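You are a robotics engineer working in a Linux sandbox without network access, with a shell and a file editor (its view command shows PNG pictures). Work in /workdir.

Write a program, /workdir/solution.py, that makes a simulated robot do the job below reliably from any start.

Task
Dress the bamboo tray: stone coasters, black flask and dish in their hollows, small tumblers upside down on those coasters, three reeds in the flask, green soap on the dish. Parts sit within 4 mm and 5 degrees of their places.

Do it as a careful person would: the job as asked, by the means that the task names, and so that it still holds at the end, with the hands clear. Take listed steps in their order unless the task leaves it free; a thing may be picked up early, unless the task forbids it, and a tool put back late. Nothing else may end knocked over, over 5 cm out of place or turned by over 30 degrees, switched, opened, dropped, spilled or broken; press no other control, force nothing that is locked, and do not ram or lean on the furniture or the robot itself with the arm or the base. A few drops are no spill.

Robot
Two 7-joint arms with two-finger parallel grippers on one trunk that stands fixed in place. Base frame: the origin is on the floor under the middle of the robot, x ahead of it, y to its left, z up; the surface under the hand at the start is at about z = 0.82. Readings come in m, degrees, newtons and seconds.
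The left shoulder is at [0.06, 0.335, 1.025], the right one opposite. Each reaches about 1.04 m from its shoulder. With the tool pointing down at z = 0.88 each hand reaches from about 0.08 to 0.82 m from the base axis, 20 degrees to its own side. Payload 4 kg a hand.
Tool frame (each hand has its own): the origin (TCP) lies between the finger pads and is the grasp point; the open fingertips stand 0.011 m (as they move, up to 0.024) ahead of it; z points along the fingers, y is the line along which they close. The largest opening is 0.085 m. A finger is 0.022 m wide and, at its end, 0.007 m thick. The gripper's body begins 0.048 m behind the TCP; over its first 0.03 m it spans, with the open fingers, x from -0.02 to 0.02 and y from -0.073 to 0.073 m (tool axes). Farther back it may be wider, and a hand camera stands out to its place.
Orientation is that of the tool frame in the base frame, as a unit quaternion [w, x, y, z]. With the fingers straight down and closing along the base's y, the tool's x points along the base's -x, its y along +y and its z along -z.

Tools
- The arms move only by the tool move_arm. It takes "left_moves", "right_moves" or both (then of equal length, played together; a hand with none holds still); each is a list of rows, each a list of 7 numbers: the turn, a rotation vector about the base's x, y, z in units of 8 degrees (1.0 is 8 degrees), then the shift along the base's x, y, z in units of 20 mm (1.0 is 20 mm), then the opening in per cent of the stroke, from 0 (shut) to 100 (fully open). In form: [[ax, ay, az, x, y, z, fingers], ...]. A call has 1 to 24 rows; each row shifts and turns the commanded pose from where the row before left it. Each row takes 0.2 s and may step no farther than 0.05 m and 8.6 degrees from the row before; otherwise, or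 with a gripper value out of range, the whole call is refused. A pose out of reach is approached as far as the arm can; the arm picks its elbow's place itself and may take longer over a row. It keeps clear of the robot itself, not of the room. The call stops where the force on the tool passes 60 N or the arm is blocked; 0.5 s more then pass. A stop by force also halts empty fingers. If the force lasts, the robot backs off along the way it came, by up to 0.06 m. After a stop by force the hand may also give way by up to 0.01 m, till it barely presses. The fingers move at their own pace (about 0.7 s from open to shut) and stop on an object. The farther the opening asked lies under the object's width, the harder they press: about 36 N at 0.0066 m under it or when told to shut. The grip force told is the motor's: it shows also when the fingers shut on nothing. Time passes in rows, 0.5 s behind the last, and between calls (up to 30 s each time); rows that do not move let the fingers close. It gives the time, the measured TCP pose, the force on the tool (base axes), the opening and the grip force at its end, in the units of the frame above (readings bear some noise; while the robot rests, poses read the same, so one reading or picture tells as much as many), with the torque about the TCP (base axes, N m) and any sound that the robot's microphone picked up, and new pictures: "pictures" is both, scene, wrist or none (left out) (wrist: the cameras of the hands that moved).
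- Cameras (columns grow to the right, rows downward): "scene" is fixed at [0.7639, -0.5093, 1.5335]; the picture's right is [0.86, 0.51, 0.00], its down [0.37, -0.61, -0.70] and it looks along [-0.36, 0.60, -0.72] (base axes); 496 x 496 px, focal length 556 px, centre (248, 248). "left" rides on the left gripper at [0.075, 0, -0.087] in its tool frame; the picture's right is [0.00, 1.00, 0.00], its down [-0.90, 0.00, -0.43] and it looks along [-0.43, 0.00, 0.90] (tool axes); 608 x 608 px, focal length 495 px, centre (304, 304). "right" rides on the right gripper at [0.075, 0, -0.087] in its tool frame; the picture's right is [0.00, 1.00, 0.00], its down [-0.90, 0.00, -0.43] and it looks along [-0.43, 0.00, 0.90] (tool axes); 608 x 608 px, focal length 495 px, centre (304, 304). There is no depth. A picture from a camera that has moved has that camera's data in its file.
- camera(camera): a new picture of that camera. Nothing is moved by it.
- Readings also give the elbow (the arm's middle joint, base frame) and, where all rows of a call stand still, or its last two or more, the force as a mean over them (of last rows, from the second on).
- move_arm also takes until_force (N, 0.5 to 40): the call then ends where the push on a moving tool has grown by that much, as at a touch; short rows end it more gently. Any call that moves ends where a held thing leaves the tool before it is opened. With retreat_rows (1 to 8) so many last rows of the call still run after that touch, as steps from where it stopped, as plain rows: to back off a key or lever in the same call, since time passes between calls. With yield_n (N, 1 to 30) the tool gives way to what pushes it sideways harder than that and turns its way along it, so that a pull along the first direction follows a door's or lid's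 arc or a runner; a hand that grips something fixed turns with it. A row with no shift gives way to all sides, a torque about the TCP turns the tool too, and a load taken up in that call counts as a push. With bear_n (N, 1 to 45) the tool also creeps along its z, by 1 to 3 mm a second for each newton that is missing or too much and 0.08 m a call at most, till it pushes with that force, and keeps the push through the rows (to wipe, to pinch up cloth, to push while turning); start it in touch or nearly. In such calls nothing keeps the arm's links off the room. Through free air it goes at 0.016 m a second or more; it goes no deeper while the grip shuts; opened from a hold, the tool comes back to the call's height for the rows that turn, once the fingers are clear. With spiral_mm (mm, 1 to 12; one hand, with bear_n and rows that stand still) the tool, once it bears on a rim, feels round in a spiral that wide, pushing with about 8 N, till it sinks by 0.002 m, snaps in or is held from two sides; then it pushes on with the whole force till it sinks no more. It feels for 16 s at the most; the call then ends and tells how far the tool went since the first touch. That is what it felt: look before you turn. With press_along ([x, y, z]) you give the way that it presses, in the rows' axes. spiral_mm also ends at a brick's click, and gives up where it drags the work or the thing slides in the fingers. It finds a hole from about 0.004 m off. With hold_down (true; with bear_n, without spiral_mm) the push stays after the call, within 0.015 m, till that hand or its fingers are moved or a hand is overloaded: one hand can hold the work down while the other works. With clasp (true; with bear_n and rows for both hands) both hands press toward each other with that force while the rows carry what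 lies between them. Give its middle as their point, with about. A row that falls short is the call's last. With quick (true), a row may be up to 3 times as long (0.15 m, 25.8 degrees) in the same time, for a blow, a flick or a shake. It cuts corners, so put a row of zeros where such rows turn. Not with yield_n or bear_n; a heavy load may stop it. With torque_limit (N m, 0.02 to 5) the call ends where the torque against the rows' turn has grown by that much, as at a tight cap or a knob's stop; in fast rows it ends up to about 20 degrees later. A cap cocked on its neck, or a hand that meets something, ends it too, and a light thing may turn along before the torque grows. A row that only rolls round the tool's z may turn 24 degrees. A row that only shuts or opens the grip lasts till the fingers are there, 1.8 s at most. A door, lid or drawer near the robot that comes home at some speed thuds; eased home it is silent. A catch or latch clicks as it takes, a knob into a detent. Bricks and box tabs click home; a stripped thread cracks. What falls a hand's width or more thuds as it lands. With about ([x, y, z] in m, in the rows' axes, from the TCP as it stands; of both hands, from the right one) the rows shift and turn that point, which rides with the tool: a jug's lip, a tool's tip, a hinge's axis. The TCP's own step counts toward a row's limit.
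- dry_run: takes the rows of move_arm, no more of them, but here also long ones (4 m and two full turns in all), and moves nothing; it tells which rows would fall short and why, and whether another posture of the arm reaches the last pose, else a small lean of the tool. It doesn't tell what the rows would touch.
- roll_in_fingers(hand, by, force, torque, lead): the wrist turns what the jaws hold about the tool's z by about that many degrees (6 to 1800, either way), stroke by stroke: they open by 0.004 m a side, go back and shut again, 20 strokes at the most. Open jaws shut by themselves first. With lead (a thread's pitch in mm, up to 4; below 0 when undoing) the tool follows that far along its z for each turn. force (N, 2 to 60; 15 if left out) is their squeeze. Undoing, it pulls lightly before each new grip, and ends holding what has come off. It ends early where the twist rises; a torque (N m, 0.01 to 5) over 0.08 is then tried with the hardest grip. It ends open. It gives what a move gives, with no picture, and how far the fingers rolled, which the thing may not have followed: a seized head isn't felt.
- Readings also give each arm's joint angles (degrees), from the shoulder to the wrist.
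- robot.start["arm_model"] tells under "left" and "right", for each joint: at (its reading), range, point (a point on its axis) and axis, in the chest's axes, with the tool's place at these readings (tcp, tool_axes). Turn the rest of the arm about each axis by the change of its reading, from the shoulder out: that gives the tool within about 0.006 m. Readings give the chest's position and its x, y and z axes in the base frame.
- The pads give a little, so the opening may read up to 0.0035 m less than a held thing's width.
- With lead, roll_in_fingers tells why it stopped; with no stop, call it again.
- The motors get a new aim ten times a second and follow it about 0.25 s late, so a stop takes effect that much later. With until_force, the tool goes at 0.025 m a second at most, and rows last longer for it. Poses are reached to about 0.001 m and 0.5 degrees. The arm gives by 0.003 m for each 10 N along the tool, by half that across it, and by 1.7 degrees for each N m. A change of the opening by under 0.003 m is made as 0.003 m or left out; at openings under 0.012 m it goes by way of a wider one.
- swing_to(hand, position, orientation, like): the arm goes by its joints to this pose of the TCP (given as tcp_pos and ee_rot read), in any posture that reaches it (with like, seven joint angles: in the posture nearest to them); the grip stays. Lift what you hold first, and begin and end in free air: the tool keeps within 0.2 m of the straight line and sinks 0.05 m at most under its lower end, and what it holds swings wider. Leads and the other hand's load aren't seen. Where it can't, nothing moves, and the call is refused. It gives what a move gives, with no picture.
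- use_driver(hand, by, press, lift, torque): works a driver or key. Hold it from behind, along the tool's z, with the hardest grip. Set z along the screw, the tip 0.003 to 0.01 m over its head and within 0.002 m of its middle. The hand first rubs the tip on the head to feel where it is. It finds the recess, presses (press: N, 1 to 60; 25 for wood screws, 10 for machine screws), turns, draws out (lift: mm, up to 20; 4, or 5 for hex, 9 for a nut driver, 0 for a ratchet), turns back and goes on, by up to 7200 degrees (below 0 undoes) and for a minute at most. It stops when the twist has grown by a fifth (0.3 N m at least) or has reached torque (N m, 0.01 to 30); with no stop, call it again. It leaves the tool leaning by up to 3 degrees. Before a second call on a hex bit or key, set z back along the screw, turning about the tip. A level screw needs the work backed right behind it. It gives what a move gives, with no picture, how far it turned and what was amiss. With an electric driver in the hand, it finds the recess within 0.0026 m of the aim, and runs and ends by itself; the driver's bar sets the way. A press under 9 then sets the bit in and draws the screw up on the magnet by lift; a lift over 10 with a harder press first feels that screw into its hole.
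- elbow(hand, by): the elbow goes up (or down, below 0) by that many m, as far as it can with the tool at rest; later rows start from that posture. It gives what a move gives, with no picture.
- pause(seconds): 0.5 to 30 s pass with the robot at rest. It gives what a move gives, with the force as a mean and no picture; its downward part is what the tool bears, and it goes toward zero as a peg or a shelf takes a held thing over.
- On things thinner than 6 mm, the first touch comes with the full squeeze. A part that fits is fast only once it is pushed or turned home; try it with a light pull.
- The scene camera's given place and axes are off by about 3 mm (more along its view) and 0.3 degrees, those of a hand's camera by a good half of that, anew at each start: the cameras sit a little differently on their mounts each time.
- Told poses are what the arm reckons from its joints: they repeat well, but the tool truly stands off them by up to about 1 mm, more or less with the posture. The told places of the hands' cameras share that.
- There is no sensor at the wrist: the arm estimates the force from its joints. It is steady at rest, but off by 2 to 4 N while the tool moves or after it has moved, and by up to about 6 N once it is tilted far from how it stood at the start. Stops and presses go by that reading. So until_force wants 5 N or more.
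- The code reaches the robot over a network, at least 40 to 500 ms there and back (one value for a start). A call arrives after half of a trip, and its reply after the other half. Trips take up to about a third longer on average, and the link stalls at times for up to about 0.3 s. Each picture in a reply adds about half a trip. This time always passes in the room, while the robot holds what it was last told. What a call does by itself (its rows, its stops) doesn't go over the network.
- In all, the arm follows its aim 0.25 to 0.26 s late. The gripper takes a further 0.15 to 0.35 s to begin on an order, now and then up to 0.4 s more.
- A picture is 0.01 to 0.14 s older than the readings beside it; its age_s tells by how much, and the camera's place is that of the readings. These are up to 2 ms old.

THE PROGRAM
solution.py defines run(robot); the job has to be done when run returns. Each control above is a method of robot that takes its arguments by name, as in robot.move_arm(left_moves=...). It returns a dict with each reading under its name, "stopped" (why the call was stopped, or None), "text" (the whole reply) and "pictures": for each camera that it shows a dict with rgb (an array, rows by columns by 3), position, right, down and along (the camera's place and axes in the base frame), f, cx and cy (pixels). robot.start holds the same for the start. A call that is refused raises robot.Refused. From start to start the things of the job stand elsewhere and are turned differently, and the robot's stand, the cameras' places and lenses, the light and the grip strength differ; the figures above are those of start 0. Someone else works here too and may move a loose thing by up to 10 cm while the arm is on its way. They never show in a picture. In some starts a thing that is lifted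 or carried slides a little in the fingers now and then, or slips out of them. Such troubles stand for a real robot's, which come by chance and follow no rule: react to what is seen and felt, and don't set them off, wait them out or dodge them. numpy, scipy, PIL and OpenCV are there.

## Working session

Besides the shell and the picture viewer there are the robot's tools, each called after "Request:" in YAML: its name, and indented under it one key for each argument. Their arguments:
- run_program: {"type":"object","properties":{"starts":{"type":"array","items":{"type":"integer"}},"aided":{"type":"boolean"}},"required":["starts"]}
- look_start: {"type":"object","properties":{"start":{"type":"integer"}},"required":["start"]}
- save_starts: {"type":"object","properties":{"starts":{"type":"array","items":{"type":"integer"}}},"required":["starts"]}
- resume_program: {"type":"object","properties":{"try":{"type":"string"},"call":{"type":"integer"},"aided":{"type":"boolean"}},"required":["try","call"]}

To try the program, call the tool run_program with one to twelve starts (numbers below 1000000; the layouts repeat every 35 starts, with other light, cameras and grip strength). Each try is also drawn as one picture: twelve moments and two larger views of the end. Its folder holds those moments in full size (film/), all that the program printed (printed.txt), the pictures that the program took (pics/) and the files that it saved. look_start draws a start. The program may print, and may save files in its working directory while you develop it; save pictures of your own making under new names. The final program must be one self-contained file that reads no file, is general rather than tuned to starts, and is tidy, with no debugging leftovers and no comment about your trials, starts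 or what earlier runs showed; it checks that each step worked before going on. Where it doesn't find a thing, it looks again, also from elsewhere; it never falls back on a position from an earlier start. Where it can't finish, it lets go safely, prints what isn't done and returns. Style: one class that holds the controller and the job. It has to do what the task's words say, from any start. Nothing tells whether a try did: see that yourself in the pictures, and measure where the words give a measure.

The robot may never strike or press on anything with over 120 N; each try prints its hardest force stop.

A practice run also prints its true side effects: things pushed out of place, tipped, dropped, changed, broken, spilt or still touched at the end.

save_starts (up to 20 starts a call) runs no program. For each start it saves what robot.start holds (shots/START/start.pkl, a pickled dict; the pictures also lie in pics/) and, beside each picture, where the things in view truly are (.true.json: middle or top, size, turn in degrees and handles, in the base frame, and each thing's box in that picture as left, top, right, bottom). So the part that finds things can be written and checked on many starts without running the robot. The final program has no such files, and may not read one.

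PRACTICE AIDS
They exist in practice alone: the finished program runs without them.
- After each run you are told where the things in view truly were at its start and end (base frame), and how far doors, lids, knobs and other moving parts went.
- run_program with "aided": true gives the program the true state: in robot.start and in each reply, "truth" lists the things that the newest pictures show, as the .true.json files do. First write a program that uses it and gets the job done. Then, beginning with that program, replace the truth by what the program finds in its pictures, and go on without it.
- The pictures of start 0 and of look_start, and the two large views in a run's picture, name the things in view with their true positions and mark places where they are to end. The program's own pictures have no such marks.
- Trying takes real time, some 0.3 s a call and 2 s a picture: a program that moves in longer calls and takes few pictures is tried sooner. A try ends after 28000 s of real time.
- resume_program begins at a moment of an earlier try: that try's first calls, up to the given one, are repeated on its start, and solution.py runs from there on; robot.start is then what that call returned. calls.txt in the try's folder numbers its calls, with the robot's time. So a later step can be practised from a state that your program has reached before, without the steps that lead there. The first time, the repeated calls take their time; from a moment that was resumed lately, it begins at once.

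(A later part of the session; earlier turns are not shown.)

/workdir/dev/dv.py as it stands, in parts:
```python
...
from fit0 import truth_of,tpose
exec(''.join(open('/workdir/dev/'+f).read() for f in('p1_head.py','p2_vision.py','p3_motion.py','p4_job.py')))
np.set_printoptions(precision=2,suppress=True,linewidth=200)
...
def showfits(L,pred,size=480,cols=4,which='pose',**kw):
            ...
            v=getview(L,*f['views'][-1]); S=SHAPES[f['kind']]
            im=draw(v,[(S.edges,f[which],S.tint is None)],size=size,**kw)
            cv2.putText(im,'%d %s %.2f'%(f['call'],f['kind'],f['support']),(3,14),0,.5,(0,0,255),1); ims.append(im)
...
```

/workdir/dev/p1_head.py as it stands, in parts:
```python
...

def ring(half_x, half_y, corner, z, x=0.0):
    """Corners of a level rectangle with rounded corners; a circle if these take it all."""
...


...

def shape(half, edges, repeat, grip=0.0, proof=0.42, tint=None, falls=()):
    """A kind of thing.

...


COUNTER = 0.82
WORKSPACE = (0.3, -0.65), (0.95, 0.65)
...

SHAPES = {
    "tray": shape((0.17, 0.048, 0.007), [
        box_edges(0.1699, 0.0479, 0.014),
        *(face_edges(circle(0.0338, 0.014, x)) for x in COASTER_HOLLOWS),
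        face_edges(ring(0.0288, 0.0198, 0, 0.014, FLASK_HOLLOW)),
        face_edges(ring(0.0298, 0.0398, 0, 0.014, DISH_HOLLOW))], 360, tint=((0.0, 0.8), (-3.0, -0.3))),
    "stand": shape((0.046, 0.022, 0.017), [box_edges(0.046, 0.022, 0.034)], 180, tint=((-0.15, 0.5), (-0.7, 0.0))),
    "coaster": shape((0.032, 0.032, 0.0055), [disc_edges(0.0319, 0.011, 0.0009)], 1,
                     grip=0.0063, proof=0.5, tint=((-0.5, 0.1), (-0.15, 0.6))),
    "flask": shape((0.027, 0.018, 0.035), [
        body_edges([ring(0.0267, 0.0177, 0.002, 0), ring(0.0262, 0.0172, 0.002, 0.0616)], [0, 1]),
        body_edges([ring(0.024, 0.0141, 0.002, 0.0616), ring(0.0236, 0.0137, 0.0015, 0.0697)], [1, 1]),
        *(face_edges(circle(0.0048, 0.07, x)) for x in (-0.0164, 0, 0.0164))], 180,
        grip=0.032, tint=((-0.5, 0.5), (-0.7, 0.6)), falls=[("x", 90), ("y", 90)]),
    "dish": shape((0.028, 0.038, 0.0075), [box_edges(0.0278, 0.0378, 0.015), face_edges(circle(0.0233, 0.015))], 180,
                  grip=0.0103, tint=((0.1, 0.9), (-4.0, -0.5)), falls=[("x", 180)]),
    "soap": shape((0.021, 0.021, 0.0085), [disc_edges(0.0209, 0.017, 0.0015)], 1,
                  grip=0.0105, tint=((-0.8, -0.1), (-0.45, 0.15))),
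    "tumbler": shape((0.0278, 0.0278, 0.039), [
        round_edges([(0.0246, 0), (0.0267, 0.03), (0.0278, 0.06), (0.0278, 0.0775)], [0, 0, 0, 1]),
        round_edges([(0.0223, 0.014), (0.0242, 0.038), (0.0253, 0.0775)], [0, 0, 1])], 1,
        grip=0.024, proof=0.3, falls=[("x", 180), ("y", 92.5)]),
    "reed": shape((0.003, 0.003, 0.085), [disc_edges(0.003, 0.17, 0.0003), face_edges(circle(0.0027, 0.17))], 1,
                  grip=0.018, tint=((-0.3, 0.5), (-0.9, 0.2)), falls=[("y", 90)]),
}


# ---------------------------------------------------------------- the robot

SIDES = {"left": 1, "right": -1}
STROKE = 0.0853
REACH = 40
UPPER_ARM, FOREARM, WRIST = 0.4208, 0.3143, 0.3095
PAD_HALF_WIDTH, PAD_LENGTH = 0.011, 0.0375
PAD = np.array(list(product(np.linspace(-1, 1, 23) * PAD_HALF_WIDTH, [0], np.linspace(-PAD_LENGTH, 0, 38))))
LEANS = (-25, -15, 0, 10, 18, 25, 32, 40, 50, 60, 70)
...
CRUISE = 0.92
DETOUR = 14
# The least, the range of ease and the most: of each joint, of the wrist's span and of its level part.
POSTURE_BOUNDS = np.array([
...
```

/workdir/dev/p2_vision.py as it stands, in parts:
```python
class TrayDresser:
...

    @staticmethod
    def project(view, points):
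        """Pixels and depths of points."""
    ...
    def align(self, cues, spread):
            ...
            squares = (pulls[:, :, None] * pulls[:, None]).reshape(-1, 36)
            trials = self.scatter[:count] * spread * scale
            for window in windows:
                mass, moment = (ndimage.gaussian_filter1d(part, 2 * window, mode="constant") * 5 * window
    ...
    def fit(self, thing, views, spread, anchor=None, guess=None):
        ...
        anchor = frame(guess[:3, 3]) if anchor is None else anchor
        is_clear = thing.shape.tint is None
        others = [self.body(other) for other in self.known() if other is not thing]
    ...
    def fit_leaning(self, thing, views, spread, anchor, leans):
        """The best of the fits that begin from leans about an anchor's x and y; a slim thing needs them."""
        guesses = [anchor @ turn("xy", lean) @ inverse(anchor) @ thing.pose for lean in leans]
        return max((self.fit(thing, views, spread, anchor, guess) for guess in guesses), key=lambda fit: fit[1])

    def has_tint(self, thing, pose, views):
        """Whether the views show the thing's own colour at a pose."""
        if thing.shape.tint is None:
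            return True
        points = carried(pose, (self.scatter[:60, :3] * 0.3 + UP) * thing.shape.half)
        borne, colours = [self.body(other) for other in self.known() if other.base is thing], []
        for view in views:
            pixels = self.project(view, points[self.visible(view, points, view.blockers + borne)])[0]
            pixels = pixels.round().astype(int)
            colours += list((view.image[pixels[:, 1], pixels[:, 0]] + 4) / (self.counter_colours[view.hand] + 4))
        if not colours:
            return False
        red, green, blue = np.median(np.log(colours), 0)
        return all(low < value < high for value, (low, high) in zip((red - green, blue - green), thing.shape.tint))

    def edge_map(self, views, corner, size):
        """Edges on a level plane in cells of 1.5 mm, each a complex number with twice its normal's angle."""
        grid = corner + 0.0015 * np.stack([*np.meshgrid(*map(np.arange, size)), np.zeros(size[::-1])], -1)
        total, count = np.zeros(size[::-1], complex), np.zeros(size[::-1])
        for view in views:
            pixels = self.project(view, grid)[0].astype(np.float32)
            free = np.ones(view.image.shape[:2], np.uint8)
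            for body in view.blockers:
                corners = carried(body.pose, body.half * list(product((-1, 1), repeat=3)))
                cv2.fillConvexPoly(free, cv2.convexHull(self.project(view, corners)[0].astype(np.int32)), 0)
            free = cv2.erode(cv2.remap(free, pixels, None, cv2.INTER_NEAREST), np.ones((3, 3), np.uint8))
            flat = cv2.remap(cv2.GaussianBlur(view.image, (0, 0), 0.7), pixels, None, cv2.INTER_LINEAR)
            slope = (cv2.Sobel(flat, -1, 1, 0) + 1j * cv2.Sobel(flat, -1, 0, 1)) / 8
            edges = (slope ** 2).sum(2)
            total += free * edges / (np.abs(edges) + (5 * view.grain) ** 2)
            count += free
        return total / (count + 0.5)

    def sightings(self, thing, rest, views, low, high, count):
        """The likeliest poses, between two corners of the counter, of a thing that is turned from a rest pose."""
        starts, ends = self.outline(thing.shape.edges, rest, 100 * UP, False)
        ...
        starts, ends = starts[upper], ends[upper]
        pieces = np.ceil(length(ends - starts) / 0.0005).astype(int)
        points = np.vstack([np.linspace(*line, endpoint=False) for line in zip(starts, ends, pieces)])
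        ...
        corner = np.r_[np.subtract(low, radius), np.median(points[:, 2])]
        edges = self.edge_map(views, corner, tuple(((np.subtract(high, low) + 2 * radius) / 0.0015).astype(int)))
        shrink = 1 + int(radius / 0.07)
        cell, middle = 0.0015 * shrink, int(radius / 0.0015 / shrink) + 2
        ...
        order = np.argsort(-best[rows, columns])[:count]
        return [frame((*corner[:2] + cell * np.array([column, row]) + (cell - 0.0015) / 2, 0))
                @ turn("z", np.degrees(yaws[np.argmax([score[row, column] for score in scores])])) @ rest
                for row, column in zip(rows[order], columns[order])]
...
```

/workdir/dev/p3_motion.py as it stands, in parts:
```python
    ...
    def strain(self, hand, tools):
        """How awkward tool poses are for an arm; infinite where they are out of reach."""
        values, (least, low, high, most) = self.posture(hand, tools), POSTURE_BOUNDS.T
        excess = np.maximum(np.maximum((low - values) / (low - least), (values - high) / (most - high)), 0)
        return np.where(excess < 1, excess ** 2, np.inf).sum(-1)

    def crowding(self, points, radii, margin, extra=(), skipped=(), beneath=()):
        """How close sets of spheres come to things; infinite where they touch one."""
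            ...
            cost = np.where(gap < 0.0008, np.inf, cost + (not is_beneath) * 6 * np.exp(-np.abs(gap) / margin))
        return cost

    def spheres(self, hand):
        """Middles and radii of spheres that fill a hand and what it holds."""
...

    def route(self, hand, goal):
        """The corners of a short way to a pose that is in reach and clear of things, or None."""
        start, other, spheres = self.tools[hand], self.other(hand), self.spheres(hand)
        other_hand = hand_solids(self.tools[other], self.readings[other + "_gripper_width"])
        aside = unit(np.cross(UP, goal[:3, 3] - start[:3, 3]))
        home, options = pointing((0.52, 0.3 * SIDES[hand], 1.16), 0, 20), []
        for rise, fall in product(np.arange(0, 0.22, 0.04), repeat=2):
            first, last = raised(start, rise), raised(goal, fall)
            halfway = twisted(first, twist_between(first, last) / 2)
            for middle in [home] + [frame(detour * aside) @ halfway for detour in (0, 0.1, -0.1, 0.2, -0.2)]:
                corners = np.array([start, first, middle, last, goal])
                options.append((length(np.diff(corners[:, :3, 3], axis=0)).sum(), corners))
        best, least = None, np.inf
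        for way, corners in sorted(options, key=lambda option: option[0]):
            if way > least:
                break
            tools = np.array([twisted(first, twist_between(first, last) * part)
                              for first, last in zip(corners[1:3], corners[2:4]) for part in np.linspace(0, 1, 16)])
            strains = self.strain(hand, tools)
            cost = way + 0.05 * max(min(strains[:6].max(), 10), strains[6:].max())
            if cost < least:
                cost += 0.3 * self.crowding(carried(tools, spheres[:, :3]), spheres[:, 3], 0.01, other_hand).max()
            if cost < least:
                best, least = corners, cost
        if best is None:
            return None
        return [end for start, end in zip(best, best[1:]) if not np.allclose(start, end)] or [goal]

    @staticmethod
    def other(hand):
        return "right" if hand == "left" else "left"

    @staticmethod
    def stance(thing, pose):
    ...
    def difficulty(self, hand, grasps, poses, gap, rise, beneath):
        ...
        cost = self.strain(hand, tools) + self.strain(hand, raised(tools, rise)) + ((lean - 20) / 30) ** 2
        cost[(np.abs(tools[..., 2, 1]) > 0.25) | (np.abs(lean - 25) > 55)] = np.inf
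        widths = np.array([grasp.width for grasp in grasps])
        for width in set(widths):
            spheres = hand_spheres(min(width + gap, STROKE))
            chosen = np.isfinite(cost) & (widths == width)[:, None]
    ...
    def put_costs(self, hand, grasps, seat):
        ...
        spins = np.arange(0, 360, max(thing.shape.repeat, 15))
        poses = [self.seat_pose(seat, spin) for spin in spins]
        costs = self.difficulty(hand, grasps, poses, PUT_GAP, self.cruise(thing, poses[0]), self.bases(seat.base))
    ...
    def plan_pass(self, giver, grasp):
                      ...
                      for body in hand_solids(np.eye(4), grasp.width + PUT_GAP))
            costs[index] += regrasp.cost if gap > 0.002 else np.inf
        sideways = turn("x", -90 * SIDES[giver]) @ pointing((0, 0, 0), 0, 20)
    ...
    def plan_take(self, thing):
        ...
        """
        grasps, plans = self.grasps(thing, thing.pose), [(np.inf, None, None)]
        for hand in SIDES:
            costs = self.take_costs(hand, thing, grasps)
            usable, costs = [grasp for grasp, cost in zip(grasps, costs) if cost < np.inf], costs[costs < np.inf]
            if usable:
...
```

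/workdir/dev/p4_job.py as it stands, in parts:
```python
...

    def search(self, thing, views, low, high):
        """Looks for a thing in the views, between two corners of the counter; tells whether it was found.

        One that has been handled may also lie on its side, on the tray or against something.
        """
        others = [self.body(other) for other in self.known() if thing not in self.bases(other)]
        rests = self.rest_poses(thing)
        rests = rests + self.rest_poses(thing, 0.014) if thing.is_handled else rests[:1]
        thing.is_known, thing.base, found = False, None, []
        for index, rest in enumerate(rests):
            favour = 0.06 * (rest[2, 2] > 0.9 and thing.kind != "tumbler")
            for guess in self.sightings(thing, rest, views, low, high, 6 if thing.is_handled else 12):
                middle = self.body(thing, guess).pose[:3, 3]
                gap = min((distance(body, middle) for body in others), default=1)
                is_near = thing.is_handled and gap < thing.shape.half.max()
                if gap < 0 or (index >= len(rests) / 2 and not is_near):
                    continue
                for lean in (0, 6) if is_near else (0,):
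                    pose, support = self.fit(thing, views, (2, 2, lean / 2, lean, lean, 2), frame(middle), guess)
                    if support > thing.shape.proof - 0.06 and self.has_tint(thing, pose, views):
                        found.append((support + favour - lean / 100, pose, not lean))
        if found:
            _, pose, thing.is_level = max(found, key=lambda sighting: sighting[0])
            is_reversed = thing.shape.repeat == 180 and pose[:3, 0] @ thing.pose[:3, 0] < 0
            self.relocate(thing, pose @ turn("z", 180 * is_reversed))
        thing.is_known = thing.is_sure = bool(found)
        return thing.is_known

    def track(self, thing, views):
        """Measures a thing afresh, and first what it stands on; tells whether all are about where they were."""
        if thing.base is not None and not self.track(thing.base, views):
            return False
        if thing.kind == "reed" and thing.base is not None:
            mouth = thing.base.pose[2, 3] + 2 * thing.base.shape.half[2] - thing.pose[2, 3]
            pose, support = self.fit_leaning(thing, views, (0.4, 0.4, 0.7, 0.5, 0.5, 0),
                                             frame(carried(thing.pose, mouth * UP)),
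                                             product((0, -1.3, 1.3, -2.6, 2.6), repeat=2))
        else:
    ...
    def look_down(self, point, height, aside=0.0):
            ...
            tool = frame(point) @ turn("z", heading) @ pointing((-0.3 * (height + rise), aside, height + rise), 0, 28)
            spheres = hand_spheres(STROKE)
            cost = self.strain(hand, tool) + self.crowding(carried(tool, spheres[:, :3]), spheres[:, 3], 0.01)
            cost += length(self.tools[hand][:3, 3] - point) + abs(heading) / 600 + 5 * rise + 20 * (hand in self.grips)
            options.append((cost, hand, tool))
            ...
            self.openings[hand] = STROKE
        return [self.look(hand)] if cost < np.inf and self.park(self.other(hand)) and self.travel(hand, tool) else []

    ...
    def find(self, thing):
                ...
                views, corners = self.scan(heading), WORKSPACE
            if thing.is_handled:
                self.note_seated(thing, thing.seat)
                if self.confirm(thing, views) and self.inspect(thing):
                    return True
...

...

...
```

```bash
cd /workdir/dev; cat > ed.py <<'E'
def sub(f,a,b):
    s=open('/workdir/dev/'+f).read(); assert s.count(a)==1,(f,s.count(a),a); open('/workdir/dev/'+f,'w').write(s.replace(a,b))
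def between(f,a,b,new):
    s=open('/workdir/dev/'+f).read(); assert s.count(a)==1,(f,a); i=s.index(a); j=s.index(b,i+1); open('/workdir/dev/'+f,'w').write(s[:i]+new+s[j:])
H,V,M,J='p1_head.py','p2_vision.py','p3_motion.py','p4_job.py'
E
python - <<'E'
from ed import *
between(H,'def shape(','COUNTER =','''def shape(half, edges, tint, repeat=1, grip=0.0, proof=0.42, falls=(), is_clear=False):
    """A kind of thing.

    half: half its size. tint: bounds on the logarithms of red over green and of blue over green,
    against those of the counter. repeat: the turn that leaves it alike. grip: how deep the pads
    take it. proof: the share of its edges that a picture has to bear out. falls: turns by which
    it may come to lie.
    """
    return Record(half=np.array(half), edges=np.vstack(edges), tint=tint, repeat=repeat, is_round=repeat < 90,
                  grip=grip, proof=proof, rests=[np.eye(4), *(turn(*fall) for fall in falls)], is_clear=is_clear)


''')
between(H,'SHAPES = {','# ---------------------------------------------------------------- the robot','''SHAPES = {
    "tray": shape(
        (0.17, 0.048, 0.007),
        [box_edges(0.1699, 0.0479, 0.014), *(face_edges(circle(0.0338, 0.014, x)) for x in COASTER_HOLLOWS),
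         face_edges(ring(0.0288, 0.0198, 0, 0.014, FLASK_HOLLOW)),
         face_edges(ring(0.0298, 0.0398, 0, 0.014, DISH_HOLLOW))],
        tint=((0.05, 0.8), (-3.0, -0.25)), repeat=360),
    "stand": shape(
        (0.046, 0.022, 0.017), [box_edges(0.046, 0.022, 0.034)], tint=((0.05, 0.4), (-0.6, -0.05)), repeat=180),
    "coaster": shape(
        (0.032, 0.032, 0.0055), [disc_edges(0.0319, 0.011, 0.0009)], tint=((-0.3, 0.06), (-0.1, 0.4)),
        grip=0.008, proof=0.5),
    "flask": shape(
        (0.027, 0.018, 0.035),
        [body_edges([ring(0.0267, 0.0177, 0.002, 0), ring(0.0262, 0.0172, 0.002, 0.0616)], [0, 1]),
         body_edges([ring(0.024, 0.0141, 0.002, 0.0616), ring(0.0236, 0.0137, 0.0015, 0.0697)], [1, 1]),
         *(face_edges(circle(0.0048, 0.07, x)) for x, _ in FLASK_HOLES)],
        tint=((-0.5, 0.5), (-0.7, 0.6)), repeat=180, grip=0.032, falls=[("x", 90), ("y", 90)]),
    "dish": shape(
        (0.028, 0.038, 0.0075), [box_edges(0.0278, 0.0378, 0.015), face_edges(circle(0.0233, 0.015))],
        tint=((0.15, 0.9), (-4.0, -0.5)), repeat=180, grip=0.0103, falls=[("x", 180)]),
    "soap": shape(
        (0.021, 0.021, 0.0085), [disc_edges(0.0209, 0.017, 0.0015)], tint=((-0.6, -0.1), (-0.45, 0.15)), grip=0.0105),
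    "tumbler": shape(
        (0.0278, 0.0278, 0.039),
        [round_edges([(0.0246, 0), (0.0267, 0.03), (0.0278, 0.06), (0.0278, 0.0775)], [0, 0, 0, 1]),
         round_edges([(0.0223, 0.014), (0.0242, 0.038), (0.0253, 0.0775)], [0, 0, 1])],
        tint=((-0.1, 0.1), (-0.2, 0.2)), grip=0.024, proof=0.35, falls=[("x", 180), ("y", 92.5)], is_clear=True),
    "reed": shape(
        (0.003, 0.003, 0.085), [disc_edges(0.003, 0.17, 0.0003), face_edges(circle(0.0027, 0.17))],
        tint=((0.02, 0.26), (-0.55, -0.05)), grip=0.018, falls=[("y", 90)]),
}


''')
sub(H,'DETOUR = 14\n','DETOUR, BLOCKED = 14, 1000\n')
sub(V,'is_clear = thing.shape.tint is None','is_clear = thing.shape.is_clear')
between(V,'    def has_tint','    def sightings','''    def has_tint(self, thing, pose, views):
        """Whether the views show the thing's own colour at a pose. Glass shows that of the counter behind it."""
        inside, colours = carried(pose, (self.scatter[:60, :3] * 0.3 + UP) * thing.shape.half), []
        others = [self.body(other) for other in self.known()
                  if other is not thing and (other.base is thing or thing.shape.is_clear)]
        for view in views:
            points = on_level(view.pose[:3, 3], inside, COUNTER) if thing.shape.is_clear else inside
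            pixels = self.project(view, points[self.visible(view, points, view.blockers + others)])[0]
            pixels = pixels.round().astype(int)
            colours += list((view.image[pixels[:, 1], pixels[:, 0]] + 4) / (self.counter_colours[view.hand] + 4))
        if len(colours) < 8:
            return thing.shape.is_clear
        red, green, blue = np.median(np.log(colours), 0)
        return all(low < value < high for value, (low, high) in zip((red - green, blue - green), thing.shape.tint))

    def edge_map(self, views, corner, size, masks, faintest):
        """Edges on a level plane in cells of 1.5 mm, each a complex number with twice its normal's angle."""
        grid = corner + 0.0015 * np.stack([*np.meshgrid(*map(np.arange, size)), np.zeros(size[::-1])], -1)
        total, count = np.zeros(size[::-1], complex), np.zeros(size[::-1])
        for view in views:
            pixels = self.project(view, grid)[0].astype(np.float32)
            free = np.ones(view.image.shape[:2], np.uint8)
            for body in view.blockers + masks:
                corners = circle(1, 1) if body.is_round else ring(1, 1, 0, 1)
                corners = carried(body.pose, body.half * np.vstack([corners, -corners]))
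                cv2.fillConvexPoly(free, cv2.convexHull(self.project(view, corners)[0].astype(np.int32)), 0)
            free = cv2.erode(cv2.remap(free, pixels, None, cv2.INTER_NEAREST), np.ones((3, 3), np.uint8))
            flat = cv2.remap(cv2.GaussianBlur(view.image, (0, 0), 0.7), pixels, None, cv2.INTER_LINEAR)
            slope = (cv2.Sobel(flat, -1, 1, 0) + 1j * cv2.Sobel(flat, -1, 0, 1)) / 8
            edges = (slope ** 2).sum(2)
            total += free * edges / (np.abs(edges) + (faintest * view.grain) ** 2)
            count += free
        return total / (count + 0.5)

''')
between(V,'    def sightings','        pieces =','''    def sightings(self, thing, rest, views, low, high, masks):
        """The likeliest poses, between two corners of the counter, of a thing that is turned from a rest pose."""
        starts, ends = self.outline(thing.shape.edges, rest, 100 * UP, False)
        heights = (starts[:, 2] + ends[:, 2]) / 2
        upper = heights > min(self.body(thing, rest).pose[2, 3], heights.max()) - 0.003
        starts, ends = starts[upper], ends[upper]
''')
sub(V,'''        edges = self.edge_map(views, corner, tuple(((np.subtract(high, low) + 2 * radius) / 0.0015).astype(int)))
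''','''        size = tuple(((np.subtract(high, low) + 2 * radius) / 0.0015).astype(int))
        edges = self.edge_map(views, corner, size, masks, 2.5 if thing.shape.is_clear else 5)
''')
sub(V,'[:count]\n        return [frame','[:16]\n        return [frame')
sub(H,'def ring(','''def on_level(eye, points, height):
    """Where the lines of sight through points meet a level."""
    return eye + (points - eye) * (height - eye[2]) / (points[..., 2:] - eye[2])


def ring(''')
# motion
sub(M,'''"""How awkward tool poses are for an arm; infinite where they are out of reach."""''','''"""How awkward tool poses are for an arm; at least BLOCKED where they are out of reach."""''')
sub(M,'excess ** 2, np.inf)','excess ** 2, BLOCKED * excess)')
between(M,'    def crowding','    def spheres','''    def crowding(self, tools, spheres, margin, extra=(), skipped=None, beneath=()):
        """How close a tool's spheres come to things at some poses; at least BLOCKED where they touch one."""
        points, radii = carried(tools, spheres[:, :3]), spheres[:, 3]

        def gaps(body):
            return (distance(body, points) - radii).min(-1)

        bodies = [(solid(frame(), (9, 9, COUNTER)), 0), *((body, 6) for body in extra)]
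        bodies += [(self.body(thing, margin=0.0015 * (thing.kind == "reed")), 6 * (thing not in beneath))
                   for thing in self.known() if thing is not skipped and not self.holder(thing)]
        cost = sum(np.clip(1 - gaps(zone) / 0.01, 0, 3) for zone in self.unseen_zones)
        for body, weight in bodies:
            gap = gaps(body)
            cost = cost + np.where(gap < 0.0008, BLOCKED * (1.1 - 100 * gap), weight * np.exp(-np.abs(gap) / margin))
        return cost

''')
between(M,'    def route','    @staticmethod\n    def other','''    def route(self, hand, goal):
        """The corners of a short way to a pose, or None. It is in reach and clear, or no worse than its start."""
        start, other, spheres = self.tools[hand], self.other(hand), self.spheres(hand)
        other_hand = hand_solids(self.tools[other], self.readings[other + "_gripper_width"])
        most_strain = max(BLOCKED, 1.01 * self.strain(hand, start))
        most_crowding = max(BLOCKED, 1.01 * self.crowding(start, spheres, 0.01, other_hand))
        aside = unit(np.cross(UP, goal[:3, 3] - start[:3, 3]))
        home, options = pointing((0.52, 0.3 * SIDES[hand], 1.16), 0, 20), []
        steps = [rise * UP for rise in np.arange(0, 0.22, 0.04)] + [0.05 * (UP - 2 * start[:3, 2])]
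        for step, fall in product(steps, np.arange(0, 0.22, 0.04)):
            first, last = frame(step) @ start, raised(goal, fall)
            halfway = twisted(first, twist_between(first, last) / 2)
            for middle in [home] + [frame(detour * aside) @ halfway for detour in (0, 0.1, -0.1, 0.2, -0.2)]:
                corners = np.array([start, first, middle, last, goal])
                options.append((length(np.diff(corners[:, :3, 3], axis=0)).sum(), corners))
        best, least = None, np.inf
        for way, corners in sorted(options, key=lambda option: option[0]):
            if way > least:
                break
            tools = np.array([twisted(first, twist_between(first, last) * part / count)
                              for first, last, count in zip(corners, corners[1:], (4, 16, 16))
                              for part in range(1, count + 1)])
            strain = self.strain(hand, tools).max()
            if strain < most_strain and way + 0.05 * strain < least:
                crowding = self.crowding(tools, spheres, 0.01, other_hand)
                cost = way + 0.05 * strain + 0.3 * crowding[3:].max()
                if crowding.max() < most_crowding and cost < least:
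                    best, least = corners, cost
        if best is None:
            return None
        return [end for start, end in zip(best, best[1:]) if not np.allclose(start, end)] or [goal]

''')
between(M,'            spheres = hand_spheres(min(width + gap, STROKE))','        return cost\n','''            chosen = (cost < BLOCKED) & (widths == width)[:, None]
            if chosen.any():
                cost[chosen] += self.crowding(tools[chosen], hand_spheres(min(width + gap, STROKE)), 0.004,
                                              skipped=grasps[0].thing, beneath=beneath)
''')
sub(M,'(np.abs(lean - 25) > 55)] = np.inf','(np.abs(lean - 25) > 55)] = BLOCKED')
sub(M,'poses = [self.seat_pose(seat, spin) for','poses = [self.seat_pose(seat, spin, 0.001) for')
sub(M,'if gap > 0.002 else np.inf','if gap > 0.002 else BLOCKED')
sub(M,'if cost < np.inf], costs[costs < np.inf]','if cost < BLOCKED], costs[costs < BLOCKED]')
sub(M,'[(np.inf, None, None)]','[(BLOCKED, None, None)]')
sub(M,'''        best, least = None, np.inf
        for cost, seat''','''        best, least = None, BLOCKED
        for cost, seat''')
# job
between(J,'    def search(','    def track','''    def search(self, thing, views, low, high):
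        """Looks for a thing in the views, between two corners of the counter; tells whether it was found.

        One that has been handled may also lie on its side, on the tray or against something.
        """
        others = [other for other in self.known() if thing not in self.bases(other)]
        thing.is_known, thing.base, found = False, None, []
        for level in (0, 0.014) if thing.is_handled else (0,):
            masks = [self.body(other) for other in others if self.body(other).half[2] * 2 > level + 0.002]
            for rest in self.rest_poses(thing, level)[:None if thing.is_handled else 1]:
                for guess in self.sightings(thing, rest, views, low, high, masks):
                    found += self.try_out(thing, guess, views, others, level > 0)
        if found:
            _, pose, thing.is_level = max(found, key=lambda sighting: sighting[0])
            is_reversed = thing.shape.repeat == 180 and pose[:3, 0] @ thing.pose[:3, 0] < 0
            self.relocate(thing, pose @ turn("z", 180 * is_reversed))
        thing.is_known = thing.is_sure = bool(found)
        return thing.is_known

    def try_out(self, thing, guess, views, others, needs_support):
        """The fits near a guess that can be the thing, each with its merit, its pose and whether it is level."""
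        def gap(pose):
            inside = carried(pose, (self.scatter[:, :3] * 0.35 + UP) * thing.shape.half)
            return min((distance(self.body(other), inside).min() for other in others), default=1)

        is_near, fits = thing.is_handled and gap(guess) < 0.016, []
        if gap(guess) < (-0.012 if is_near else -0.002) or (needs_support and not is_near):
            return fits
        for lean in (0, 6) if is_near else (0,):
            pose, support = self.fit(thing, views, (2, 2, lean / 2, lean, lean, 2),
                                     frame(self.body(thing, guess).pose[:3, 3]), guess)
            if support > thing.shape.proof - 0.05 and gap(pose) > -0.002 and self.has_tint(thing, pose, views):
                is_usual = pose[2, 2] > 0.9 and not thing.shape.is_clear
                fits.append((support + 0.06 * is_usual - lean / 100, pose, not lean))
        return fits

''')
sub(J,'''            spheres = hand_spheres(STROKE)
            cost = self.strain(hand, tool) + self.crowding(carried(tool, spheres[:, :3]), spheres[:, 3], 0.01)
''','''            cost = self.strain(hand, tool) + self.crowding(tool, hand_spheres(STROKE), 0.01)
''')
sub(J,'if cost < np.inf and self.park','if cost < BLOCKED and self.park')
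sub(J,'self.grips[hand]))[0] < np.inf','self.grips[hand]))[0] < BLOCKED')
sub(J,'''            if thing.is_handled:
                self.note_seated(thing, thing.seat)
''','''            for seat in filter(None, (thing.home, thing.is_handled and thing.seat)):
                self.note_seated(thing, seat)
''')
between(J,'    def check_grip','        if support > grip','''    def check_grip(self, hand, views):
        """Measures how a thing sits in a hand. An earlier picture helps to tell it from what lies behind."""
        grip, view = self.grips[hand], views[-1]
        views = [view, view, Record(**{**vars(view), "image": views[-2].image})] if len(views) > 1 else [view]
        anchor = view.tool @ frame(grip.pivot)
        if grip.thing.kind == "reed":
            pose, support = self.fit_leaning(grip.thing, views, (1, 0.3, 1.5, 0.6, 0.8, 0.6), anchor,
                                             product([0], (0, -2, 2, -4, 4, -6, 6)))
        else:
            pose, support = self.fit(grip.thing, views, (2.5, 0.5, 2.5, 0.6, 3, 0.6), anchor)
''')
between(J,'        def measure():','        if self.move(hand, above(low)) and','''        def measure(is_grip_seen=thing.kind != "reed"):
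            views.append(self.look(hand))
            if self.still_holds(hand) and is_grip_seen:
                self.check_grip(hand, views)
            return hand in self.grips and (seat.base is None or self.track(seat.base, views[-1:]))

        high, low = self.cruise(thing, self.seat_pose(seat)), seat.depth + 0.008
        if not self.park(self.other(hand)):
            return
        if thing.kind == "reed" and seat.base is not None:
            # A reed's foot shows well against the bare tray in front of the flask, but not against the flask.
            backdrop = carried(seat.base.pose, (0, -0.034 * np.sign(seat.base.pose[0, 1]), TRAY_DEPTH))
            behind = on_level((above(high) @ MOUNT)[:3, 3], self.seat_pose(seat, spin, high)[:3, 3], backdrop[2])
            if not (self.travel(hand, frame(backdrop - behind) @ above(high)) and measure(True)):
                return
        if not (self.travel(hand, above(high)) and measure()):
            return
''')
sub(V,'''        guesses = [anchor @ turn("xy", lean) @ inverse(anchor) @ thing.pose for lean in leans]
        return max((self.fit(thing, views, spread, anchor, guess) for guess in guesses), key=lambda fit: fit[1])
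''','''        fits = [self.fit(thing, views, spread, anchor, anchor @ turn("xy", lean) @ inverse(anchor) @ thing.pose)
                for lean in leans]
        return max(fits, key=lambda fit: fit[1] - 0.01 * angle(fit[0][:3, 2], thing.pose[:3, 2]))
''')
E
sed -i 's/S.tint is None/S.is_clear/' dv.py
cat > t7.py <<'E'
# survey test on logged runs
from dv import *
N={'tray':'bamboo tray','stand':'reed stand','coaster':'stone coaster','flask':'scent flask','dish':'small dish','soap':'soap cake','tumbler':'small tumbler'}
for run in sys.argv[1:]:
    L=load(run); D,V=surveyviews(L); T=truth_of(int(L.dir.split('start')[1])%35); out=[]; t0=time.time()
    for k in ("tray", "stand", "coaster", "coaster", "flask", "dish", "soap", "tumbler", "tumbler"):
        t=D.add(k); R=[]; tr=D.try_out
        def spy(*a): r=TrayDresser.try_out(D,*a); R.append(r[0] if r else None); return r
        D.try_out=spy; ok=D.search(t,V,*WORKSPACE)
        def err(p): return min([length((tpose(x)-p)[:2,3])*1000 for x in T.get(N[k],[])]or[-1])
        out.append('%s%s:%s'%(k[0],'' if ok else '!!',','.join('%d=%.2f%s'%(i,r[0],'(%.0f)'%err(r[1]) if err(r[1])>3 else '') for i,r in enumerate(R) if r)))
    print(run,' '.join(out),'%.0fs'%(time.time()-t0),flush=True)
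E
python t7.py 011_start0 011_start1 011_start2 011_start4
```

```text
011_start0 t:0=0.70 s:0=0.72 c:0=0.81,1=0.79 c:0=0.79 f:0=0.60 d:0=0.66 s:0=0.79 t:0=0.42,1=0.43 t:0=0.42 28s
011_start1 t:0=0.77,1=0.46(84),2=0.46(84) s:0=0.77,9=0.47(31) c:0=0.91,1=0.90 c:0=0.90 f:0=0.79 d:0=0.79,5=0.54(476),6=0.52(471) s:0=0.85 t:0=0.48,2=0.45 t:1=0.45 28s
011_start2 t:0=0.57 s:0=0.62,6=0.44(10) c:0=0.83,1=0.82 c:0=0.82 f:0=0.64 d:0=0.59 s:0=0.71 t:0=0.52,2=0.35 t:1=0.35 28s
011_start4 t:0=0.76,1=0.46(82) s:0=0.62,10=0.49 c:0=0.82,1=0.92 c:0=0.82 f:0=0.61 d:0=0.70(4),7=0.44(424),13=0.44(363) s:0=0.85 t:0=0.54,8=0.47 t:7=0.47 28s
```

```bash
cd /workdir/dev && wc -l p*.py tail.py && cat mk.sh && cat p1_head.py
```

```text
  278 p1_head.py
  243 p2_vision.py
  309 p3_motion.py
  409 p4_job.py
   36 pf.py
  150 tail.py
 1425 total
cd /workdir/dev
cat p1_head.py p2_vision.py p3_motion.py p4_job.py > final.py
if [ "$1" = final ]; then cp final.py ../solution.py; else cat final.py tail.py > ../solution.py; fi
python -c "import ast;ast.parse(open('/workdir/solution.py').read())"
"""Dresses the bamboo tray with coasters, flask, dish, upturned tumblers, reeds and soap.

Things are found by fitting their edges to the pictures of the hand cameras. Grasps and
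paths are chosen for reach and clearance. Every step is checked and redone if it failed.
Lengths are in metres; poses are 4 x 4 transforms, a thing's with its origin under its middle.
"""
from contextlib import suppress
from itertools import product
from types import SimpleNamespace as Record

import cv2
import numpy as np
from scipy import ndimage
from scipy.spatial.transform import Rotation


# ---------------------------------------------------------------- geometry

UP = np.array([0.0, 0.0, 1.0])


def frame(position=(0, 0, 0), rotation=None):
    pose = np.eye(4)
    pose[:3, 3] = position
    if rotation is not None:
        pose[:3, :3] = rotation
    return pose


def turn(axis, degrees):
    return frame(rotation=Rotation.from_euler(axis, degrees, degrees=True).as_matrix())


def raised(pose, height):
    return frame(height * UP) @ pose


def inverse(pose):
    return np.linalg.inv(pose)


def carried(pose, points):
    """Points of a frame (or of several frames), told in the parent frame."""
    points = np.asarray(points, float)
    if points.ndim == 1:
        return pose[..., :3, :3] @ points + pose[..., :3, 3]
    return points @ np.swapaxes(pose[..., :3, :3], -1, -2) + pose[..., None, :3, 3]


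def twisted(pose, twist):
    """The pose shifted by twist[:3] and turned about its own origin by twist[3:], in the parent's axes."""
    return frame(pose[:3, 3] + twist[:3], Rotation.from_rotvec(twist[3:]).as_matrix() @ pose[:3, :3])


def twist_between(start, end):
    return np.r_[end[:3, 3] - start[:3, 3], Rotation.from_matrix(end[:3, :3] @ start[:3, :3].T).as_rotvec()]


def length(vectors):
    return np.linalg.norm(vectors, axis=-1)


def unit(vectors):
    return vectors / (length(vectors)[..., None] + 1e-12)


def angle(first, second, about=None):
    """Degrees from one direction to another, with a sign if an axis is given."""
    normal = np.cross(first, second)
    sine = length(normal) if about is None else (normal * about).sum(-1)
    return np.degrees(np.arctan2(sine, (first * second).sum(-1)))


def on_level(eye, points, height):
    """Where the lines of sight through points meet a level."""
    return eye + (points - eye) * (height - eye[2]) / (points[..., 2:] - eye[2])


def ring(half_x, half_y, corner, z, x=0.0):
    """Corners of a level rectangle with rounded corners; a circle if these take it all."""
    steps = 12 if corner >= half_y else 3 if corner else 0
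    angles = (np.arange(4)[:, None] + np.linspace(0, 1, steps + 1)) * np.pi / 2
    signs = np.array([[1, 1], [-1, 1], [-1, -1], [1, -1]])[:, None]
    points = signs * [half_x - corner, half_y - corner] + corner * np.stack([np.cos(angles), np.sin(angles)], -1)
    points = (points[:, :-1] if corner >= half_y else points).reshape(-1, 2)
    return np.c_[points + [x, 0], np.full(len(points), z)]


def circle(radius, z, x=0.0):
    return ring(radius, radius, radius, z, x)


def body_edges(rings, sharp, ribbed=False):
    """Edges of the body spanned by rings, as rows of start, end, two face normals and sharpness."""
    rings = np.array(rings)
    ahead = np.roll(rings, -1, 1)
    cap = np.broadcast_to(UP, (1,) + rings.shape[1:])
    sides = unit(np.cross(ahead[:-1] - rings[:-1], rings[1:] - rings[:-1]))
    faces = np.concatenate([-cap, sides, cap])
    ones = np.ones(rings.shape[:2] + (1,))
    around = np.concatenate([rings, ahead, faces[:-1], faces[1:], ones * np.reshape(sharp, (-1, 1, 1))], -1)
    upward = np.concatenate([rings[:-1], rings[1:], sides, np.roll(sides, 1, 1), ones[1:] * ribbed], -1)
    return np.vstack([around.reshape(-1, 13), upward.reshape(-1, 13)])


def box_edges(half_x, half_y, height):
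    return body_edges([ring(half_x - 0.0005, half_y - 0.0005, 0, 0), ring(half_x, half_y, 0, height)], [1, 1], True)


def round_edges(profile, sharp=(0, 0, 0, 0)):
    return body_edges([circle(radius, z) for radius, z in profile], sharp)


def disc_edges(radius, height, bevel):
    return round_edges([(radius - bevel, 0), (radius, bevel), (radius, height - bevel), (radius - bevel, height)])


def face_edges(outline):
    """Edges of an outline on an upward face."""
    up = np.broadcast_to(UP, outline.shape)
    return np.c_[outline, np.roll(outline, -1, 0), up, up, np.ones(len(outline))]


def solid(pose, half, is_round=False):
    """A box or cylinder about the origin of a frame."""
    return Record(pose=pose, half=np.asarray(half, float), is_round=is_round)


def distance(body, points):
    """How far points lie outside a solid; negative within it."""
    local = (points - body.pose[:3, 3]) @ body.pose[:3, :3]
    beyond = np.abs(local) - body.half
    if body.is_round:
        beyond = np.stack([length(local[..., :2]) - body.half[0], beyond[..., 2]], -1)
    return length(np.maximum(beyond, 0)) + np.minimum(beyond.max(-1), 0)


def hides(body, eye, points):
    """Which of the points a solid hides from an eye."""
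    start = (eye - body.pose[:3, 3]) @ body.pose[:3, :3]
    rays = unit(points - eye) @ body.pose[:3, :3] + 1e-9
    crossings = np.stack([(-body.half - start) / rays, (body.half - start) / rays])
    enter, leave = crossings.min(0).max(1), crossings.max(0).min(1)
    if body.is_round:
        square, half_slope = (rays[:, :2] ** 2).sum(1), rays[:, :2] @ start[:2]
        root = np.sqrt(np.maximum(half_slope ** 2 - square * (start[:2] @ start[:2] - body.half[0] ** 2), 0))
        enter, leave = np.maximum(enter, (-half_slope - root) / square), np.minimum(leave, (root - half_slope) / square)
    return (enter < leave) & (leave > 0) & (enter < length(points - eye) - 0.0025)


# ---------------------------------------------------------------- the things

def shape(half, edges, tint, repeat=1, grip=0.0, proof=0.42, falls=(), is_clear=False):
    """A kind of thing.

    half: half its size. tint: bounds on the logarithms of red over green and of blue over green,
    against those of the counter. repeat: the turn that leaves it alike. grip: how deep the pads
    take it. proof: the share of its edges that a picture has to bear out. falls: turns by which
    it may come to lie.
    """
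    return Record(half=np.array(half), edges=np.vstack(edges), tint=tint, repeat=repeat, is_round=repeat < 90,
                  grip=grip, proof=proof, rests=[np.eye(4), *(turn(*fall) for fall in falls)], is_clear=is_clear)


COUNTER = 0.82
WORKSPACE = (0.3, -0.65), (0.95, 0.65)
COASTER_HOLLOWS, FLASK_HOLLOW, DISH_HOLLOW = (-0.126, -0.042), 0.042, 0.126
FLASK_HOLES, STAND_HOLES = ((0.0, 0.0), (-0.0164, -6.5), (0.0164, 6.5)), (-0.032, 0.0, 0.032)
TRAY_DEPTH, DISH_DEPTH, FLASK_DEPTH, STAND_DEPTH = 0.003, 0.004, 0.055, 0.028

SHAPES = {
    "tray": shape(
        (0.17, 0.048, 0.007),
        [box_edges(0.1699, 0.0479, 0.014), *(face_edges(circle(0.0338, 0.014, x)) for x in COASTER_HOLLOWS),
         face_edges(ring(0.0288, 0.0198, 0, 0.014, FLASK_HOLLOW)),
         face_edges(ring(0.0298, 0.0398, 0, 0.014, DISH_HOLLOW))],
        tint=((0.05, 0.8), (-3.0, -0.25)), repeat=360),
    "stand": shape(
        (0.046, 0.022, 0.017), [box_edges(0.046, 0.022, 0.034)], tint=((0.05, 0.4), (-0.6, -0.05)), repeat=180),
    "coaster": shape(
        (0.032, 0.032, 0.0055), [disc_edges(0.0319, 0.011, 0.0009)], tint=((-0.3, 0.06), (-0.1, 0.4)),
        grip=0.008, proof=0.5),
    "flask": shape(
        (0.027, 0.018, 0.035),
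        [body_edges([ring(0.0267, 0.0177, 0.002, 0), ring(0.0262, 0.0172, 0.002, 0.0616)], [0, 1]),
         body_edges([ring(0.024, 0.0141, 0.002, 0.0616), ring(0.0236, 0.0137, 0.0015, 0.0697)], [1, 1]),
         *(face_edges(circle(0.0048, 0.07, x)) for x, _ in FLASK_HOLES)],
        tint=((-0.5, 0.5), (-0.7, 0.6)), repeat=180, grip=0.032, falls=[("x", 90), ("y", 90)]),
    "dish": shape(
        (0.028, 0.038, 0.0075), [box_edges(0.0278, 0.0378, 0.015), face_edges(circle(0.0233, 0.015))],
        tint=((0.15, 0.9), (-4.0, -0.5)), repeat=180, grip=0.0103, falls=[("x", 180)]),
    "soap": shape(
        (0.021, 0.021, 0.0085), [disc_edges(0.0209, 0.017, 0.0015)], tint=((-0.6, -0.1), (-0.45, 0.15)), grip=0.0105),
    "tumbler": shape(
        (0.0278, 0.0278, 0.039),
        [round_edges([(0.0246, 0), (0.0267, 0.03), (0.0278, 0.06), (0.0278, 0.0775)], [0, 0, 0, 1]),
         round_edges([(0.0223, 0.014), (0.0242, 0.038), (0.0253, 0.0775)], [0, 0, 1])],
        tint=((-0.1, 0.1), (-0.2, 0.2)), grip=0.024, proof=0.35, falls=[("x", 180), ("y", 92.5)], is_clear=True),
    "reed": shape(
        (0.003, 0.003, 0.085), [disc_edges(0.003, 0.17, 0.0003), face_edges(circle(0.0027, 0.17))],
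        tint=((0.02, 0.26), (-0.55, -0.05)), grip=0.018, falls=[("y", 90)]),
}


# ---------------------------------------------------------------- the robot

SIDES = {"left": 1, "right": -1}
STROKE = 0.0853
REACH = 40
UPPER_ARM, FOREARM, WRIST = 0.4208, 0.3143, 0.3095
PAD_HALF_WIDTH, PAD_LENGTH = 0.011, 0.0375
PAD = np.array(list(product(np.linspace(-1, 1, 23) * PAD_HALF_WIDTH, [0], np.linspace(-PAD_LENGTH, 0, 38))))
LEANS = (-25, -15, 0, 10, 18, 25, 32, 40, 50, 60, 70)
TAKE_GAP, PUT_GAP, SQUEEZE = 0.016, 0.008, 0.012
CRUISE = 0.92
DETOUR, BLOCKED = 14, 1000
# The least, the range of ease and the most: of each joint, of the wrist's span and of its level part.
POSTURE_BOUNDS = np.array([
    (-100, -60, 60, 100), (-35, -5, 80, 100), (-2, -1, 1, 2), (0, 10, 118, 138), (-140, -90, 90, 140),
    (15, 35, 95, 112), (-160, -60, 60, 160), (0.2, 0.3, 0.67, 0.724), (0.15, 0.25, 0.7, 0.8)])
MOUNT = frame((0.075, 0, -0.087), Rotation.from_euler("zy", (90, -25.475), degrees=True).as_matrix())


def pointing(position, heading, lean):
    """A tool that points down, with its camera toward a heading and leaning that way."""
    return frame(position) @ turn("z", heading) @ turn("y", -lean) @ turn("x", 180)


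def fingertip(opening):
    """How far the fingertips stand ahead of the tool's origin."""
    return np.sqrt(0.0575 ** 2 - (opening / 2 - 0.0057) ** 2) - 0.0324


def finger_solids(tool, opening):
    tip, half = fingertip(opening), opening / 2
    parts = [(0.004, 0.0195, (0.0118, 0.0044, 0.02)), (0.009, 0.027, (0.009, 0.005, 0.021)),
             (0.018, 0.057, (0.02, 0.018, 0.019))]
    return [solid(tool @ frame((0, side * (half + out), tip - back)), size)
            for side in (1, -1) for out, back, size in parts]


def hand_solids(tool, opening):
    return finger_solids(tool, opening) + [solid(tool @ frame((0, 0, -0.21)), (0.048, 0.048, 0.15), True),
                                           solid(tool @ frame((0.065, 0, -0.125)), (0.04, 0.05, 0.045))]


def pad_edges(opening):
    """Edges of the finger pads that a hand's own camera sees."""
    tip, x, edges = fingertip(opening), PAD_HALF_WIDTH, []
    root, bend = tip - PAD_LENGTH, tip - 0.005
    for side in (1, -1):
        inner, layer, outer, near, far = side * (opening / 2 + np.array([0, 0.0015, 0.0066, 0.002, 0.0059]))
        for start, end in [((x, outer, root + 0.002), (x, outer, bend)), ((x, layer, root + 0.001), (x, layer, bend)),
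                           ((x, near, root), (x, far, root)),
                           ((x - 0.00117, near, tip - 0.00179), (x - 0.00117, far, tip - 0.00179)),
                           ((x - 0.005, inner, tip), (0.005 - x, inner, tip)),
                           ((-x, inner, bend), (-x, inner, root + 0.012))]:
            edges.append(np.r_[start, end, -UP, -UP, 1])
    return np.array(edges)


def hand_spheres(opening):
    """Middles and radii of spheres that fill a hand and its wrist."""
    tip, half, swing = fingertip(opening), opening / 2, np.radians(37 - 44 * opening / STROKE)
    knuckle = np.array([half + 0.0255, tip - 0.051])
    lever = np.array([0.0306 + 0.032 * np.cos(swing), -0.0845 + 0.032 * np.sin(swing)])
    finger = [(x, half + 0.0033, tip - back, 0.0033)
              for x in (-0.0077, 0, 0.0077) for back in (0.0033, 0.011, 0.02, 0.031)]
    finger += [(x, half + 0.007, tip - back, 0.005) for x in (-0.003, 0.003) for back in (0.012, 0.022, 0.032)]
    finger += [(x, *point, 0.008) for x in (-0.006, 0.006)
               for point in [(half + 0.014, tip - 0.043), *np.linspace(knuckle, lever, 3)]]
    finger += [(x, *point, 0.008) for x in (-0.012, 0.012)
               for point in np.linspace((half + 0.0075, tip - 0.0445), (0.0132, -0.079), 3)]
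    body = [(0, y, -0.072, 0.027) for y in (-0.02, 0, 0.02)] + [(0.08, 0, -0.1, 0.024)]
    body += [(0, 0, z, 0.046) for z in np.arange(-0.105, -0.33, -0.03)]
    body += [(0.058, y, -0.151, 0.026) for y in (-0.028, 0, 0.028)]
    body += [(-0.035, y, z, 0.021) for y in (-0.015, 0.015) for z in (-0.092, -0.112)]
    return np.vstack([finger, np.multiply(finger, (1, -1, 1, 1)), body])
```

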